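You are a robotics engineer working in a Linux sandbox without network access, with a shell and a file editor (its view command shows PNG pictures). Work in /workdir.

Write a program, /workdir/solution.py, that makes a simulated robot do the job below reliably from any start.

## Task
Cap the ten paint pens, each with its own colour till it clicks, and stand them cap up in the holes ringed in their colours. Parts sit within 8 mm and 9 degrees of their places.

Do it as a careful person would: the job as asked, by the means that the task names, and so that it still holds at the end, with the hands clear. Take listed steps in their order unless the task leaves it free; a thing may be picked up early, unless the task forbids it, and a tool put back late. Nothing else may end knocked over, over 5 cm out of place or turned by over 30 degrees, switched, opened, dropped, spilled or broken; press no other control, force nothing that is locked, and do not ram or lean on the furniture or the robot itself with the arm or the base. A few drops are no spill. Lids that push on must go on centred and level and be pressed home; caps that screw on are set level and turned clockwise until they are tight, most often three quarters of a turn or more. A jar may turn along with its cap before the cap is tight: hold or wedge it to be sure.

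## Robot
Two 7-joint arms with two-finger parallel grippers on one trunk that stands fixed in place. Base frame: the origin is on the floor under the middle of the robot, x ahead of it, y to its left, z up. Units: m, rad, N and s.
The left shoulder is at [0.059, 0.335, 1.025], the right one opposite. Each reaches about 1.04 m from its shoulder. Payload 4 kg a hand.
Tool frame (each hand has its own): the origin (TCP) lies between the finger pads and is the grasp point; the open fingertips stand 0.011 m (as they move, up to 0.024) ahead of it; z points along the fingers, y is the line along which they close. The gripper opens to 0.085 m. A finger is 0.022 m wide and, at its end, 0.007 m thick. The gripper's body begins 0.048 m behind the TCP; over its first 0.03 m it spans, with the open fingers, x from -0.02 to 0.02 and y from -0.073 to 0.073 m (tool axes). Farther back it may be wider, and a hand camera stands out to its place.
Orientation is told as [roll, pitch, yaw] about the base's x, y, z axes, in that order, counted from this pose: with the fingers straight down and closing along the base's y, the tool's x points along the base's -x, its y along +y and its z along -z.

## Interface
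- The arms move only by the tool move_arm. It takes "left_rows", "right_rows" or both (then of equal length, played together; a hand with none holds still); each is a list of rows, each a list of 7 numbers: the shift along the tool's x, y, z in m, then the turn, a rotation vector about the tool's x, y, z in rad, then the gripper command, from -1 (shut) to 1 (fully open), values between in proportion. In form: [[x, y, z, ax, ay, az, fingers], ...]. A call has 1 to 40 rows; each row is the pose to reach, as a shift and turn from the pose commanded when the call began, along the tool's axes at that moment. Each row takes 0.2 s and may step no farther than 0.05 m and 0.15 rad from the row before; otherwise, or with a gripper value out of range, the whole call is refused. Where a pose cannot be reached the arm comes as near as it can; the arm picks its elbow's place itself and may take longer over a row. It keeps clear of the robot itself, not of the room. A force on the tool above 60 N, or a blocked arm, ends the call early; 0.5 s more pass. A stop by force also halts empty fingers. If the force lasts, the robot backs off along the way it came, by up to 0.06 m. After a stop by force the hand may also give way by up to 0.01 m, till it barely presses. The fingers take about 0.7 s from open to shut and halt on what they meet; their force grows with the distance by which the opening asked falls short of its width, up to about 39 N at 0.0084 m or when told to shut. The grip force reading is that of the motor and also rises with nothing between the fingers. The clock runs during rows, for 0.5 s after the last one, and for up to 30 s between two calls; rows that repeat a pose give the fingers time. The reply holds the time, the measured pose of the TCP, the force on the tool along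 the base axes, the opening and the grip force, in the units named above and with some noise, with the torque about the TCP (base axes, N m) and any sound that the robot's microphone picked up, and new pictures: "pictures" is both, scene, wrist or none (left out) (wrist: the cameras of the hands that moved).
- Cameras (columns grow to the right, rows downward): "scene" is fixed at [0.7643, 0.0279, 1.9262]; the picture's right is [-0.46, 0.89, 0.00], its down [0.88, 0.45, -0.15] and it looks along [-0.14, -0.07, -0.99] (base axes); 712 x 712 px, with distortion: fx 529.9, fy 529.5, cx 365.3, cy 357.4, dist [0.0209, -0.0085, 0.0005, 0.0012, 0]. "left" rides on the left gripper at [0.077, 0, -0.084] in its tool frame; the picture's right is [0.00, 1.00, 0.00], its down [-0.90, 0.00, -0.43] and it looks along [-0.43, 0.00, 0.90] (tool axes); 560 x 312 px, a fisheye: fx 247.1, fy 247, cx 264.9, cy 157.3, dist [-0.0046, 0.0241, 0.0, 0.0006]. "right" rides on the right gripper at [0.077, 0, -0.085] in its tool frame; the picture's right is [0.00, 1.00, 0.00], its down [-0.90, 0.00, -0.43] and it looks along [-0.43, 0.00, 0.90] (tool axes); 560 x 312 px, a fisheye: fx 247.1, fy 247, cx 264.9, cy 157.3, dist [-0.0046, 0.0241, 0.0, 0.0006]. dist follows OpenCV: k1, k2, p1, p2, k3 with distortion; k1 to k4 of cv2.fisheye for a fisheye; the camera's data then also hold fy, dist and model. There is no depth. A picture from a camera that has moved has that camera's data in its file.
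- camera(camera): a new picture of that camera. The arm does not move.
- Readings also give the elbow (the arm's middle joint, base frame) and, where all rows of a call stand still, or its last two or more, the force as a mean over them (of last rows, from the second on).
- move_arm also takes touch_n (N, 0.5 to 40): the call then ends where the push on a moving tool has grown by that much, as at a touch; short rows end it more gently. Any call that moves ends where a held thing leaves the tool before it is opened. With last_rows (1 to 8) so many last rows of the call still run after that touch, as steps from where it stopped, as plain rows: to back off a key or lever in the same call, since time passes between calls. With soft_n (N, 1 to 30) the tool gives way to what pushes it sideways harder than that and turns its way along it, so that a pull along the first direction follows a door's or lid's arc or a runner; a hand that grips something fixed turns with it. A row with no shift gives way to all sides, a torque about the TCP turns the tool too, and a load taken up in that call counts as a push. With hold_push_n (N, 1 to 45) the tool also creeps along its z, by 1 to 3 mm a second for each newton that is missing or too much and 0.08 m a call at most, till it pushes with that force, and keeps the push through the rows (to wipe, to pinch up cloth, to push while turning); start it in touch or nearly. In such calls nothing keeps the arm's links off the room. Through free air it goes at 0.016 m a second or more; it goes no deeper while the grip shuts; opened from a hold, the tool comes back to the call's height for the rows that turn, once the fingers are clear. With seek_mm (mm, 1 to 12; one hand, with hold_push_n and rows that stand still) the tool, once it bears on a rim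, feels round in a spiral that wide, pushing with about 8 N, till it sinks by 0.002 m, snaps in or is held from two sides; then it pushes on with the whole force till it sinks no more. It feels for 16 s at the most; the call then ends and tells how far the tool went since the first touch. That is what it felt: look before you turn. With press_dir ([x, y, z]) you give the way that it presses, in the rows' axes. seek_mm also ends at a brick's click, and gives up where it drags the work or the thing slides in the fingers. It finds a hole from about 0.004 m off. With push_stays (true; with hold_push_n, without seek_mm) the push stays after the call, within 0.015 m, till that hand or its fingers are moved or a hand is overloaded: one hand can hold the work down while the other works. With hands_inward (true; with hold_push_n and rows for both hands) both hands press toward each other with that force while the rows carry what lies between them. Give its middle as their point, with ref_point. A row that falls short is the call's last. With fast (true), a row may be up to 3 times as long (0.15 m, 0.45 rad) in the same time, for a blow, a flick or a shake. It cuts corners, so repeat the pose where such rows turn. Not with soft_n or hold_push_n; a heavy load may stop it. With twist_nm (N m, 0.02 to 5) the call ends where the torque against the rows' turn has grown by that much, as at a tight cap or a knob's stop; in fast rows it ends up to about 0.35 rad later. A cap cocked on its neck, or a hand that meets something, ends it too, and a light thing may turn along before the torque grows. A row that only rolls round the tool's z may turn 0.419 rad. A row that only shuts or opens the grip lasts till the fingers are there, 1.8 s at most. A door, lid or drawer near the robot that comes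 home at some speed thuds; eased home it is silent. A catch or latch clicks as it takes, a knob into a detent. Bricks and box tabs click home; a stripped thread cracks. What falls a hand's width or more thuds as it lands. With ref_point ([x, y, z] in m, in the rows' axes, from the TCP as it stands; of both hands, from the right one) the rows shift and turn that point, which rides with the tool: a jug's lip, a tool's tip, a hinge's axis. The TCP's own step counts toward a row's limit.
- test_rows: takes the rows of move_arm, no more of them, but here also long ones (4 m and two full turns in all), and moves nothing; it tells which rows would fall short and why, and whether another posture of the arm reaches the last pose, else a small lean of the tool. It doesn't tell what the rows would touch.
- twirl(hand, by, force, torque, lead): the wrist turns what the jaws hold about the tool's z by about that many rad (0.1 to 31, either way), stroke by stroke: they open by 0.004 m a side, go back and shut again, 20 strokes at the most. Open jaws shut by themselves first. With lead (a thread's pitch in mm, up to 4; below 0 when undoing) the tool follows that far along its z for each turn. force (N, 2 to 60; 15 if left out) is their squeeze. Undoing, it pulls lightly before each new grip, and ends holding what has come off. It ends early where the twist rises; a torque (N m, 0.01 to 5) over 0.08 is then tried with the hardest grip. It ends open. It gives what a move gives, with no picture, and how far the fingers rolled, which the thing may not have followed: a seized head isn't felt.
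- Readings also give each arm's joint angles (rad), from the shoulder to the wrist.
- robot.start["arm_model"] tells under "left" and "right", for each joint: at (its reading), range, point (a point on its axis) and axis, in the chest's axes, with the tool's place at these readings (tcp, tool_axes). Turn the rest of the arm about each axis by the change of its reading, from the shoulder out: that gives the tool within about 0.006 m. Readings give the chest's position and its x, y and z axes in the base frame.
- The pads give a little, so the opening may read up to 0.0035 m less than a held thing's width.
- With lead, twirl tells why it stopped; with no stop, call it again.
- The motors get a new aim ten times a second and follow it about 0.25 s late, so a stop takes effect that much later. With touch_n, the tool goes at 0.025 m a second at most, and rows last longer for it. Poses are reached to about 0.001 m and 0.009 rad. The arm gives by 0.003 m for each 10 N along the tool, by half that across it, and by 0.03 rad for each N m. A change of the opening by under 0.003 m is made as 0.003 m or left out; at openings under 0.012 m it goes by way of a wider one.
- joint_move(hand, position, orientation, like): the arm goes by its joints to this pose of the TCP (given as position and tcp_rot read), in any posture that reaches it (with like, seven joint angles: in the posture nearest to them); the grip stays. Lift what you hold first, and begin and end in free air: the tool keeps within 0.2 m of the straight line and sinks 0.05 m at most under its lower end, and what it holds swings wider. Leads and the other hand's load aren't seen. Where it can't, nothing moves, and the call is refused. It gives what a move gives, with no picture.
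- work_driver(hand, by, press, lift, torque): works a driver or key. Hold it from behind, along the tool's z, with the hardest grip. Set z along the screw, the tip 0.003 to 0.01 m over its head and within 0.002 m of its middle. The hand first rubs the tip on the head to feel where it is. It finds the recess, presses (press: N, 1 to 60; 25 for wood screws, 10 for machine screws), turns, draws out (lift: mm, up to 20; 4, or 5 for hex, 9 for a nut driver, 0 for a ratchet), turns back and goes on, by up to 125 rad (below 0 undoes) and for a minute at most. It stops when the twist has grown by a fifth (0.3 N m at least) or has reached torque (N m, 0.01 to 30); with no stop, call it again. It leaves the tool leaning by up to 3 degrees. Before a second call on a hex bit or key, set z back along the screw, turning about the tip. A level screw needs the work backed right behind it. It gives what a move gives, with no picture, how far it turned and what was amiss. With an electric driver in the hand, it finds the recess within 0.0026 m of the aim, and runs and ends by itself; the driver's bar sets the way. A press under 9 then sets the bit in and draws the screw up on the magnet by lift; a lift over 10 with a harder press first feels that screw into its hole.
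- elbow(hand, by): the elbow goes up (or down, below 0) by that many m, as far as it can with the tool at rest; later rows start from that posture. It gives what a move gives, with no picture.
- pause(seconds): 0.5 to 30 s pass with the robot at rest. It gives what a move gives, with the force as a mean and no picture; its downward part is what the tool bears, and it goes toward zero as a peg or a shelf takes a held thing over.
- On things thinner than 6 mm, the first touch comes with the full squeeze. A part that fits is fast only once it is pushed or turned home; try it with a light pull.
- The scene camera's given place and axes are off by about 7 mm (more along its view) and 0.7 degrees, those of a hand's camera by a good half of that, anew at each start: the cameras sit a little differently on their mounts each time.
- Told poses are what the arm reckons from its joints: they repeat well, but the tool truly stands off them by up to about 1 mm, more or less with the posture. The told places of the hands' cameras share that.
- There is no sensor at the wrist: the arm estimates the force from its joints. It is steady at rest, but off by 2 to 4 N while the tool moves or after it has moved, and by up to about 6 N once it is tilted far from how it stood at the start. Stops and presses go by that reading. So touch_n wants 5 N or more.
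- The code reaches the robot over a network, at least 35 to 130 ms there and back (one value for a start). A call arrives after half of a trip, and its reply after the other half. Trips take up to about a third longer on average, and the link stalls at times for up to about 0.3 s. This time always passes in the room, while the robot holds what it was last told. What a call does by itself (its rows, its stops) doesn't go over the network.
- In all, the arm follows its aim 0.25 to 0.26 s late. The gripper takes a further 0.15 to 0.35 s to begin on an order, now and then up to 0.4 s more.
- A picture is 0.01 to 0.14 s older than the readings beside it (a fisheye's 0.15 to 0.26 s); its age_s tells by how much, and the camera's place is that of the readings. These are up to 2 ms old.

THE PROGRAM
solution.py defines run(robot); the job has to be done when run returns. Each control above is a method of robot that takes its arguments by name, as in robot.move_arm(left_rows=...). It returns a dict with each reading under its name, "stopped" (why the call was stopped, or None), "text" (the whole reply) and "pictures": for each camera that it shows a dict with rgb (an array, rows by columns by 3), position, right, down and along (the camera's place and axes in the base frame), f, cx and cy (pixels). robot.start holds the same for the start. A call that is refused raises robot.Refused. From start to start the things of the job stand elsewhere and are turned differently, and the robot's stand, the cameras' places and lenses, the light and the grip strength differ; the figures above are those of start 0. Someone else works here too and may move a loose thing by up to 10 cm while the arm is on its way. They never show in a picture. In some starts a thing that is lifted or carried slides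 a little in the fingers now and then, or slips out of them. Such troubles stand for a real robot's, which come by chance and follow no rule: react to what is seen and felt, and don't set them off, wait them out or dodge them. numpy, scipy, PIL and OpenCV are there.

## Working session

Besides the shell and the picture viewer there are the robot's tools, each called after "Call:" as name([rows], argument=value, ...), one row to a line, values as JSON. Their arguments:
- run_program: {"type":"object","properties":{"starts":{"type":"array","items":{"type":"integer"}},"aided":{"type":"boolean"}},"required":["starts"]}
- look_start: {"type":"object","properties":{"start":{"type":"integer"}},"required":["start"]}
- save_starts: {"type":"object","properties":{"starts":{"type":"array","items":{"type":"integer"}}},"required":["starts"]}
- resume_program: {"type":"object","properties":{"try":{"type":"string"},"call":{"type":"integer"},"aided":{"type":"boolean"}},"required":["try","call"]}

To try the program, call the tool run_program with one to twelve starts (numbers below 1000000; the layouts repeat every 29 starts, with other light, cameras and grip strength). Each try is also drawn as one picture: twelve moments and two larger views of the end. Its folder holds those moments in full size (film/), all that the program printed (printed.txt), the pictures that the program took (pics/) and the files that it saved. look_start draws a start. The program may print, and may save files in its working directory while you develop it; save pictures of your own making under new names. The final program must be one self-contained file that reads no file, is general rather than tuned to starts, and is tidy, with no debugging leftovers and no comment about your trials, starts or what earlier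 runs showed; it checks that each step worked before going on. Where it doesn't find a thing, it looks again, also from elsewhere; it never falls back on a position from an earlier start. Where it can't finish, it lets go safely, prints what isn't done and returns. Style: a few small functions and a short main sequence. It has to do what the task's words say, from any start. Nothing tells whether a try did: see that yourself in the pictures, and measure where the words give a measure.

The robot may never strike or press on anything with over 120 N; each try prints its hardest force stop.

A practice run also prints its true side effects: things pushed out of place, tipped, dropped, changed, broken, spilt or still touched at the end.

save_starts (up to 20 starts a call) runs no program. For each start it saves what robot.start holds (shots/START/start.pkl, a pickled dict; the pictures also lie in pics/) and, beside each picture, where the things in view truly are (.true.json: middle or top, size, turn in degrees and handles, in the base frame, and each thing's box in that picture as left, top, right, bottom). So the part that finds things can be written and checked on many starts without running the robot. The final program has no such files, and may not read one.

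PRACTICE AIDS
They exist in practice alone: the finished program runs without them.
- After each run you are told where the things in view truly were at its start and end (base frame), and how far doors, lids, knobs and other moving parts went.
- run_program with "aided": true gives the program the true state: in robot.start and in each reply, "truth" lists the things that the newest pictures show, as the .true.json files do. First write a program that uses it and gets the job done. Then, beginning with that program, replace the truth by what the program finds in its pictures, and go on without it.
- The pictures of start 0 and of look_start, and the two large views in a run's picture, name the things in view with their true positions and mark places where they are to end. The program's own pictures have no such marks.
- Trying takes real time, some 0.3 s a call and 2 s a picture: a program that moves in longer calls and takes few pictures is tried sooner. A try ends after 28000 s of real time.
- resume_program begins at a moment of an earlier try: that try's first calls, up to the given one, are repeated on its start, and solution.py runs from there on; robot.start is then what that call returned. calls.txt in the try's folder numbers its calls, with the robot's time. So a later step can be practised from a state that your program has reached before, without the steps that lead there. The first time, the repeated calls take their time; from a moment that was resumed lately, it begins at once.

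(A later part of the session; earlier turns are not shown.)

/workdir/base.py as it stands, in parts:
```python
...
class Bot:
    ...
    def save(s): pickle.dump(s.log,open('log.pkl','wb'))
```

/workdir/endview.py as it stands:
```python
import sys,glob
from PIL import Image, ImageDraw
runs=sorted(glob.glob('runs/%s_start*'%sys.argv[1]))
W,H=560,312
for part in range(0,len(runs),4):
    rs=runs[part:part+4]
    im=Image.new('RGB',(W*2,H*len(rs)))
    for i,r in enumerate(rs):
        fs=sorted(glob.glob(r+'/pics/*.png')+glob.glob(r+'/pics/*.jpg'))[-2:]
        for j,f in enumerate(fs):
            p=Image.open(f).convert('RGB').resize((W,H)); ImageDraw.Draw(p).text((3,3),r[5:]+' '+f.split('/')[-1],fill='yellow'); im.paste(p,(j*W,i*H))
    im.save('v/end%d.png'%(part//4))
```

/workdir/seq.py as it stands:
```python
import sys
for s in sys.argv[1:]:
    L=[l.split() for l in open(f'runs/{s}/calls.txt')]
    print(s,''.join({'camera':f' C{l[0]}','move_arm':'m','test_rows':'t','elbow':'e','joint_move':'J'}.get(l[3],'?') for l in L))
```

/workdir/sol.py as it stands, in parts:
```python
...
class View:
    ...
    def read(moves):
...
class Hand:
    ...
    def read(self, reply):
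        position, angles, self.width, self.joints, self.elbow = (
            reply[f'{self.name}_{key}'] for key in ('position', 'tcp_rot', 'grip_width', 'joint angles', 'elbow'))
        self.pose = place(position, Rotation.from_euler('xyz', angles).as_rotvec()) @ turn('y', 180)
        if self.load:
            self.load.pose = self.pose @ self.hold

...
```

View /workdir/v/a.png

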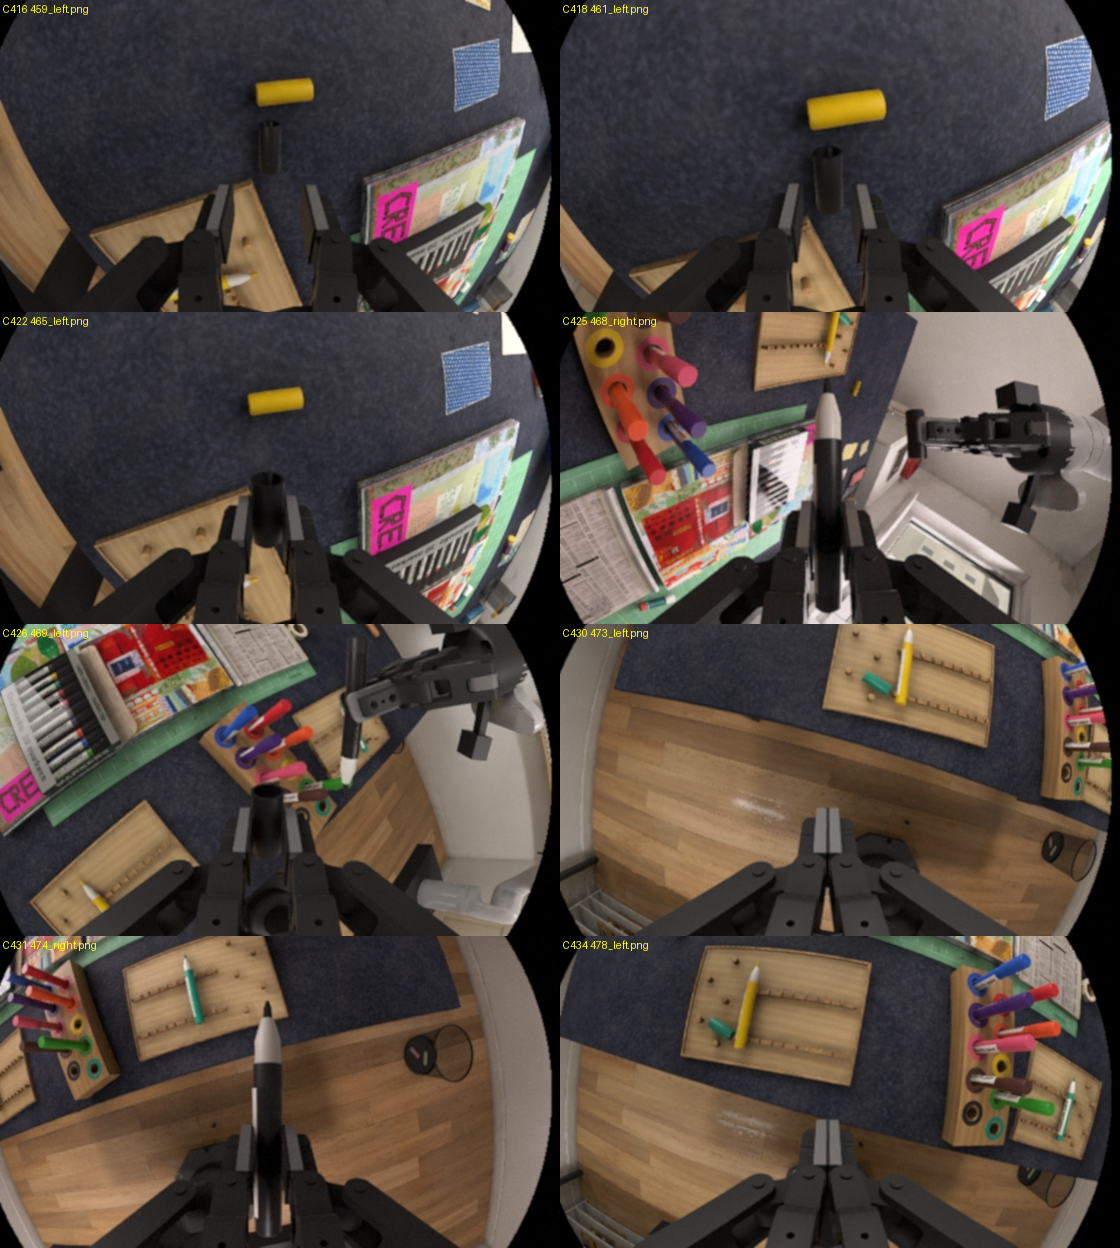

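```bash
cd /workdir; cat drops.py; python3 drops.py 2>&1 | tail -40; grep -l "slipped" runs/0{16,17,18,19,21,25,29}_*/printed.txt | wc -l; ls -d runs/0{16,17,18,19,21,25,29}_* | wc -l; grep "slipped" runs/0{16,17,18,19,21,25,29}_*/printed.txt
```

```text
import glob,pickle,sys,numpy as np
rows=[]
for d in sorted(glob.glob(f'runs/{sys.argv[1]}_*')):
    P=pickle.load(open(d+'/pics.pkl','rb')); T={}
    for p in P[-18:]:
        T.update({t['name']:t for t in p['truth'] or []})
    for l in open(d+'/drops.txt'):
        c,k,h,x,y,s,e,heard=l.split(); h,x,y,s,e=map(float,(h,x,y,s,e))
        t=T.get(c+(' pen cap' if k=='cap' else ' paint pen'))
        q=np.array(t['centre']) if t else None
        if q is not None and q[2]>0.9: continue
        rows.append((h,k,d[9:],c,round(x-e,2),round(y,2),None if q is None else np.round([q[0]-x,(q[1]-y)*s,q[2]],3),heard))
for r in sorted(rows,key=lambda r:r[:2]): print(*r)
Traceback (most recent call last):
  File "/workdir/drops.py", line 3, in <module>
    for d in sorted(glob.glob(f'runs/{sys.argv[1]}_*')):
                                      ~~~~~~~~^^^
IndexError: list index out of range
20
60
runs/016_start30/printed.txt:Setback: the pink cap slipped from the left hand
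runs/016_start30/printed.txt:Setback: the pink pen slipped from the right hand
runs/016_start30/printed.txt:Setback: the teal capped pen slipped from the left hand
runs/016_start30/printed.txt:Setback: the teal capped pen slipped from the right hand
runs/016_start36/printed.txt:Setback: the purple cap slipped from the right hand
runs/016_start36/printed.txt:Setback: the purple cap slipped from the left hand
runs/016_start39/printed.txt:Setback: the black cap slipped from the left hand
runs/016_start40/printed.txt:Setback: the purple cap slipped from the right hand
runs/016_start40/printed.txt:Setback: the blue cap slipped from the left hand
runs/016_start42/printed.txt:Setback: the black cap slipped from the left hand
runs/016_start42/printed.txt:Setback: the yellow cap slipped from the left hand
runs/016_start42/printed.txt:Setback: the red cap slipped from the right hand
runs/016_start47/printed.txt:Setback: the green cap slipped from the right hand
runs/016_start47/printed.txt:Setback: the red cap slipped from the right hand
runs/016_start47/printed.txt:Setback: the blue capped pen slipped from the left hand
runs/016_start51/printed.txt:Setback: the blue cap slipped from the left hand
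runs/016_start51/printed.txt:Setback: the green cap slipped from the right hand
runs/016_start57/printed.txt:Setback: the green pen slipped from the left hand
runs/016_start57/printed.txt:Setback: the green cap slipped from the right hand
runs/016_start57/printed.txt:Setback: the green pen slipped from the left hand
runs/017_start58/printed.txt:Setback: the blue cap slipped from the left hand
runs/017_start58/printed.txt:Setback: the blue cap slipped from the left hand
runs/017_start59/printed.txt:Setback: the black cap slipped from the left hand
runs/017_start61/printed.txt:Setback: the yellow cap slipped from the left hand
runs/017_start62/printed.txt:Setback: the green cap slipped from the right hand
runs/017_start62/printed.txt:Setback: the brown capped pen slipped from the left hand
runs/017_start63/printed.txt:Setback: the green cap slipped from the right hand
runs/017_start63/printed.txt:Setback: the green pen slipped from the left hand
runs/017_start63/printed.txt:Setback: the green cap slipped from the right hand
runs/017_start65/printed.txt:Setback: the pink pen slipped from the right hand
runs/017_start65/printed.txt:Setback: the red cap slipped from the right hand
runs/017_start65/printed.txt:Setback: the red cap slipped from the right hand
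runs/019_start108/printed.txt:Setback: the brown cap slipped from the right hand
runs/021_start116/printed.txt:Setback: the orange cap slipped from the right hand
runs/021_start121/printed.txt:Setback: the brown cap slipped from the right hand
runs/025_start125/printed.txt:Setback: the purple cap slipped from the right hand
runs/029_start132/printed.txt:Setback: the brown cap slipped from the right hand
runs/029_start132/printed.txt:Setback: the black cap slipped from the left hand
runs/029_start136/printed.txt:Setback: the brown cap slipped from the right hand
```

```bash
cd /workdir; python3 - <<'EOF'
import re,subprocess
for r in '019_start108 021_start116 021_start121 025_start125 029_start132 029_start136'.split():
    s=subprocess.check_output(['python3','seq.py',r]).decode()
    print(r,open(f'runs/{r}/printed.txt').read().replace('Setback: ','').split('\n'))
    last=-999
    for m in re.finditer(r'(e*tm C\d+ C\d+){3}',s):
        if m.start()>60: print('    ...',s[max(m.start()-70,0):m.start()+22])
EOF
cat slides.py | head -30
```

```text
019_start108 ['the brown cap slipped from the right hand', 'All ten pens are capped and stand in their holes.', '']
    ...  C458 C459mmmm C464 C465tm C468mmmmtm C475mmmmtmmmmmtm C488mmmm C493tmtm C498 C499tm C502 C5
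021_start116 ['the stand has been moved', 'the orange cap slipped from the right hand', 'All ten pens are capped and stand in their holes.', '']
    ... t116 tm C3 C4tm C7 C8tm C11 C12tm C15 C16tm C19 C20eetm C25 C26etm C30tm C33 C34tm C37 C38tm
    ...  C125 C126mmmmmtm C134 C135mmmm C140 C141tm C144mmmmtm C151mmmm C156tmtm C161 C162tm C165 C1
021_start121 ['the left hand did not get to its goal (stopped in row 8 (right hand): the held thing left the tool; the commanded pose is now the measured one)', 'the brown cap slipped from the right hand', 'All ten pens are capped and stand in their holes.', '']
    ... mtm C358 C359mmmmmtm C367 C368mmmm C373 C374tm C377mmmmtm C384mmmmtmtmtm C395 C396tm C399 C4
025_start125 ['the pink cap was missed', 'the purple cap slipped from the right hand', 'All ten pens are capped and stand in their holes.', '']
    ... 4mmmmmtm C72 C73mmmmmtm C81 C82mmmm C87 C88tm C91m C93mmmtm C99m C101mtm C105 C106tm C109 C1
    ... mmmmmtm C504 C505mmmm C510 C511tm C514m C516mmmtm C522m C524mmm C528tmtm C533 C534tm C537 C5
029_start132 ['the brown cap slipped from the right hand', 'the black cap slipped from the left hand', 'there is no room to grip the black cap', 'the teal cap was missed', 'the black cap is not where it was', 'the black cap is not to be seen', 'the black cap is not to be seen', 'the black cap is not to be seen', 'Not done: black', '']
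    ... 19mmmmmtm C327 C328mmmm C333 C334tm C337m C339mmmtm C345m C347mmmetmmmtm C358 C359tm C362 C3
    ... 8 C399mmmm C404 C405tm C408m C410mmmtm C416m C418mmm C422tm C425 C426mtm C430 C431tm C434 C4
    ... tm C416m C418mmm C422tm C425 C426mtm C430 C431tm C434 C435tm C438 C439tm C442 C443tm C446 C4
    ... C489 C490mmmmmtm C498 C499mmmm C504 C505tm C508m C510mmmtm C516m C518mtm C522 C523tm C526 C5
    ... 50mmm C554tm C557 C558mmmmmtm C566 C567mmmmmtm C575 C576mmmm C581 C582tm C585 C586tm C589 C5
    ... 567mmmmmtm C575 C576mmmm C581 C582tm C585 C586tm C589 C590tm C593 C594tm C597 C598tm C601 C6
    ...  C585 C586tm C589 C590tm C593 C594tm C597 C598tm C601 C602tm C605 C606tm C609 C610tm C613 C6
    ... m C605 C606tm C609 C610tm C613 C614tm C617 C618tm C621m C623mmmtm C629tm C632 C633tm C636 C6
    ... m C617 C618tm C621m C623mmmtm C629tm C632 C633tm C636 C637tm C640 C641tm C644 C645tm C648 C6
    ...  C632 C633tm C636 C637tm C640 C641tm C644 C645tm C648 C649tm C652 C653tm C656 C657tm C660 C6
    ... 45tm C648 C649tm C652 C653tm C656 C657tm C660 C661tm C664 C665tmmmmmtmtm C676 C677tm C680 C6
    ... 57tm C660 C661tm C664 C665tmmmmmtmtm C676 C677tm C680 C681tm C684 C685tm C688 C689tm C692 C6
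    ...  C676 C677tm C680 C681tm C684 C685tm C688 C689tm C692 C693tm C696 C697tm C700 C701tm C704 C7
    ... 688 C689tm C692 C693tm C696 C697tm C700 C701tm C704 C705tm C708 C709tmtm C714 C715tm C718 C7
    ... 700 C701tm C704 C705tm C708 C709tmtm C714 C715tm C718 C719tm C722 C723tm C726 C727tm C730 C7
    ...  C714 C715tm C718 C719tm C722 C723tm C726 C727tm C730 C731tm C734 C735tm C738 C739etm C743 C
029_start136 ['the teal cap was missed', 'the left hand did not get to its goal (stopped in row 12 (right hand): the held thing left the tool; the commanded pose is now the measured one)', 'the brown cap slipped from the right hand', 'All ten pens are capped and stand in their holes.', '']
    ... 285 C286mmmmmtm C294 C295mmmm C300 C301etm C305m C307mmmtm C313m C315mtm C319 C320tm C323 C3
    ... 0mmmmmtm C538 C539mmmm C544 C545tm C548m C550mmmtm C556m C558mmmeetmtmetm C571 C572tm C575 C
import re,sys,glob
import numpy as np
np.set_printoptions(suppress=True,precision=1,linewidth=200)
for run in sys.argv[1:]:
  for f in sorted(glob.glob(f'runs/{run}*/log.txt')):
    out={}
    tag=''
    for l in open(f):
        m=re.search(r' p\d+ (PRESS_CAP|HAND_OVER|STAND_PEN)',l)
        if m: tag=m[1][:5]
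        m=re.search(r' p(\d+) +hold (\w+) (cap|pen|capped pen) \[(.*?)\] -> \[(.*?)\] match (\S+) true (?:\(array\(\[(.*?)\]\))?',l)
        if m:
            b,a=(np.array(m[k].split(),float) for k in(4,5)); t=np.array(m[7].split(','),float) if m[7] else a
            out.setdefault((m[3],tag),[]).append(np.round(t[1]-b[1],1))
    print(f)
    for k,v in out.items(): print('   ',k,*v)
```

```bash
cd /workdir; python3 - <<'EOF'
import glob
from PIL import Image, ImageDraw
def pic(run,c):
    r='runs/'+run
    cams=[int(l.split()[0]) for l in open(r+'/calls.txt') if l.split()[3]=='camera']
    fs=[f for f in sorted(glob.glob(r+'/pics/*.png')) if '000_' not in f]
    p=Image.open(fs[cams.index(c)]).convert('RGB').crop((170,110,370,290)).point(lambda v:255*(v/255)**.7).resize((400,360),Image.BICUBIC)
    ImageDraw.Draw(p).text((3,3),f'{run} C{c}',fill='yellow'); return p
L=[('019_start108',488),('019_start108',493),('021_start116',156),('025_start125',524),('025_start125',528),('029_start132',422),('021_start121',384),('029_start132',347),('029_start136',558),('029_start132',44),('029_start132',92),('029_start132',137)]
im=Image.new('RGB',(1200,360*4))
for i,a in enumerate(L): im.paste(pic(*a),(i%3*400,i//3*360))
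im.save('v/a.png')
EOF
```

```text
(no output)
```

View /workdir/v/a.png

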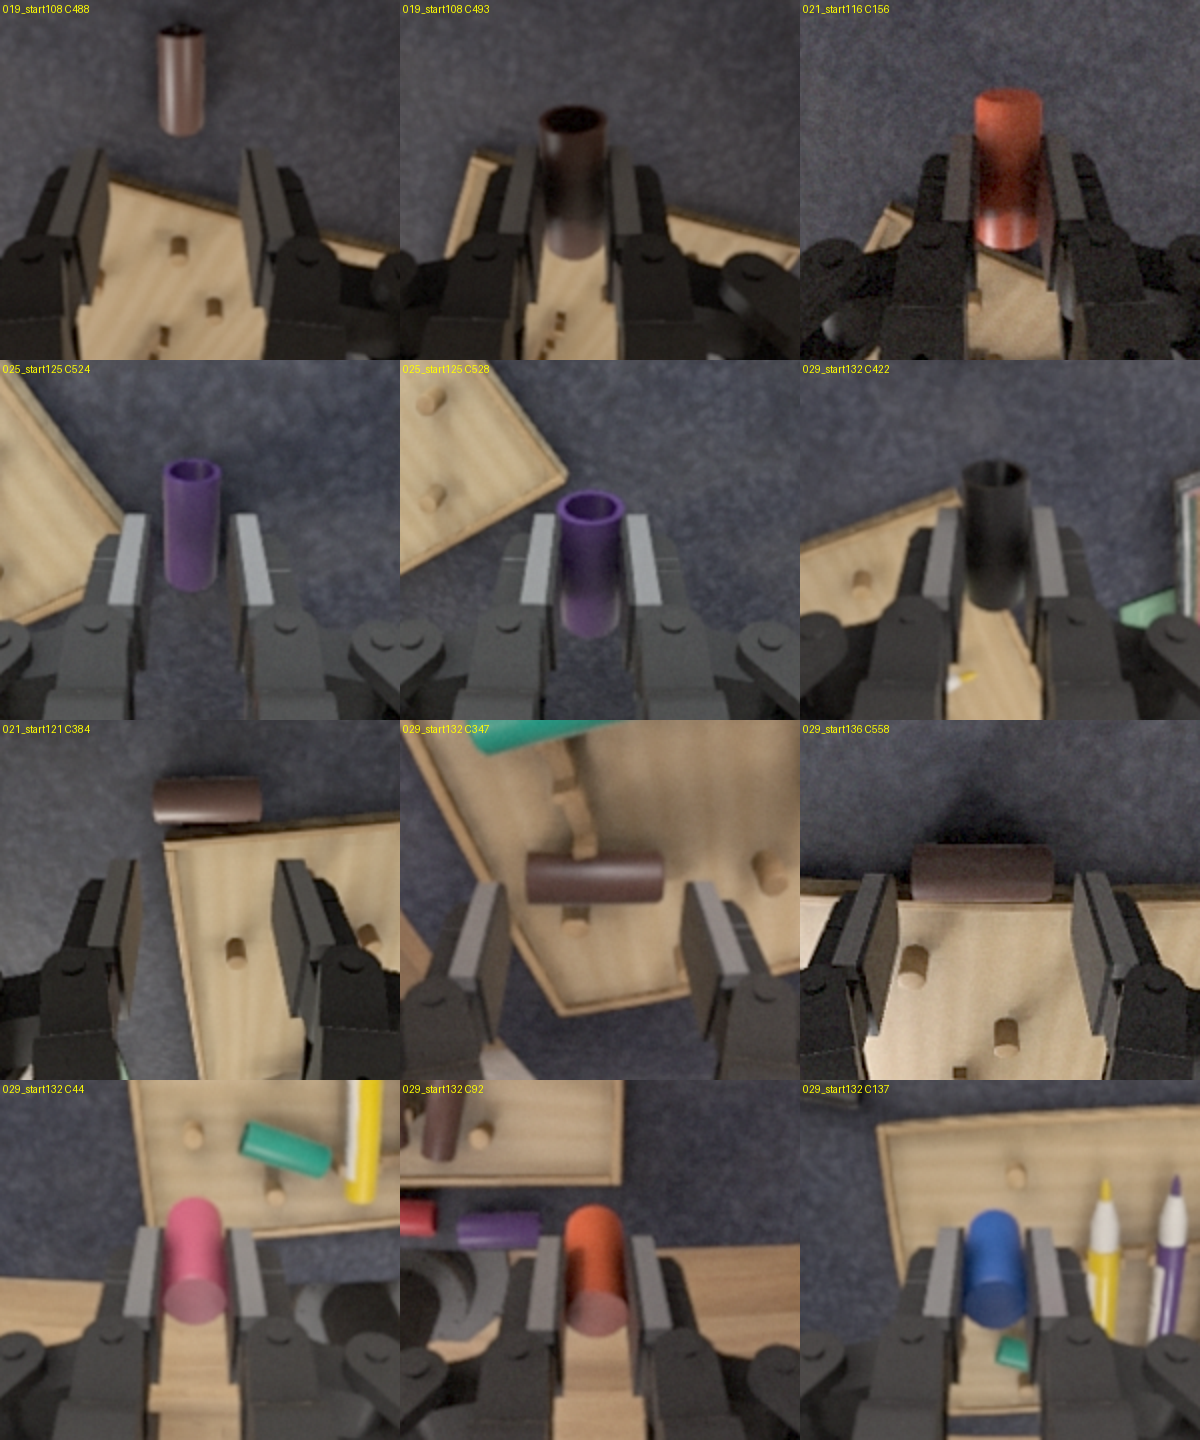

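```bash
cd /workdir; python3 - <<'EOF'
import glob,re,numpy as np
from PIL import Image, ImageDraw
def pic(run,c):
    r='runs/'+run
    cams=[int(l.split()[0]) for l in open(r+'/calls.txt') if l.split()[3]=='camera']
    fs=[f for f in sorted(glob.glob(r+'/pics/*.png')) if '000_' not in f]
    p=Image.open(fs[cams.index(c)]).convert('RGB')
    ImageDraw.Draw(p).text((3,3),f'{run} C{c}',fill='yellow'); return p
a=pic('029_start132',425).crop((320,70,470,190)).point(lambda v:255*(v/255)**.6).resize((900,720),Image.BICUBIC); a.save('v/a.png')
# planned and true depths of side grips on lying caps
rows=[]
for f in sorted(glob.glob('runs/0[12][0-9]_*/log.txt')):
    if int(f[5:8])<15: continue
    plan={}
    for l in open(f):
        m=re.search(r'grip (\w+) (\w+) cap cost (\S+) \[(.*?)\] tilt (\d+) open (\S+)',l)
        if m: plan[m[1]]=(float(m[3]),np.array(m[4].split(),float),float(m[6]))
        m=re.search(r'hold (\w+) cap \[(.*?)\] -> \[(.*?)\] match (\S+) true (?:\(array\(\[(.*?)\]\))?',l)
        if m and m[1] in plan:
            c,h,o=plan.pop(m[1]); a=np.array(m[3].split(),float)
            if abs(abs(h[2])-90)>45 and o<40: rows.append((c,24-h[1],24-a[1],24-float(m[5].split(',')[1]) if m[5] else np.nan,abs((h[2]+90)%180-90)))
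R=np.array(rows); np.set_printoptions(precision=1,suppress=True)
print(len(R))
for k,n in enumerate(('cost','planned deep','fitted deep','true deep','lean')): print(n,np.nanpercentile(R[:,k],[1,5,10,25,50,75,95]))
EOF
```

```text
243
cost [0.  0.  0.  0.  0.  0.3 1. ]
planned deep [2.5 3.6 3.9 5.  5.9 6.  6. ]
fitted deep [1.7 2.2 2.7 3.7 4.6 5.4 6.8]
true deep [2.5 3.2 3.6 4.6 5.3 5.7 6.4]
lean [ 0.   0.   0.   0.1  0.8  3.1 10.7]
```

View /workdir/v/a.png

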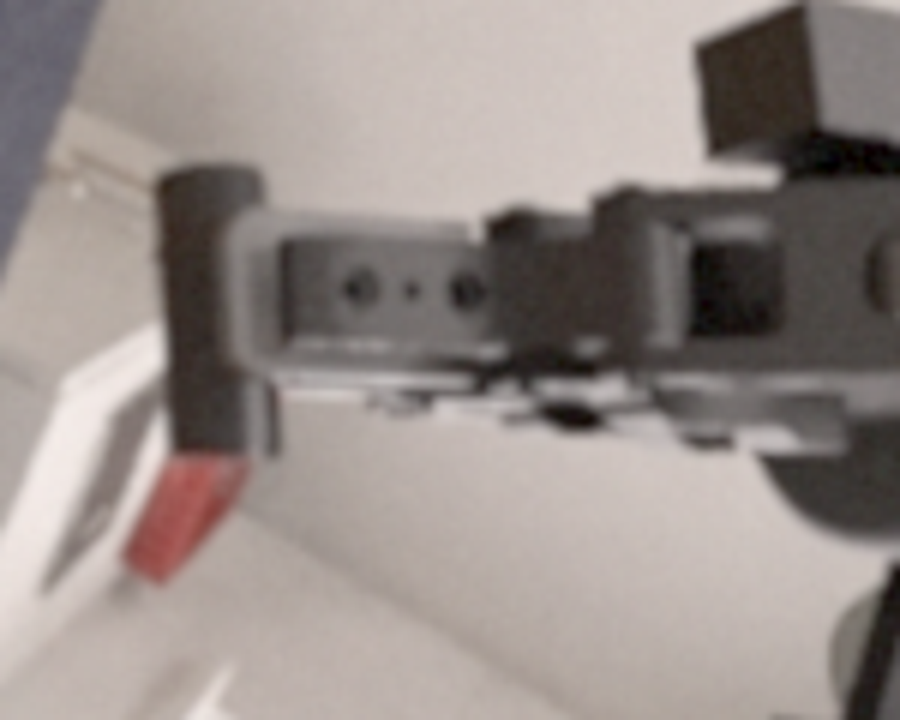

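```bash
cd /workdir && md5sum solution.py sol.py final_v9.py && wc -l solution.py && OMP_NUM_THREADS=1 python3 endview.py 029 && ls v | head -30
```

```text
37417231959dedfe7a8fdb0f47b508e0  solution.py
37417231959dedfe7a8fdb0f47b508e0  sol.py
37417231959dedfe7a8fdb0f47b508e0  final_v9.py
1409 solution.py
a.png
b.png
c.png
end0.png
end1.png
m0.png
m1.png
m2.png
m3.png
```

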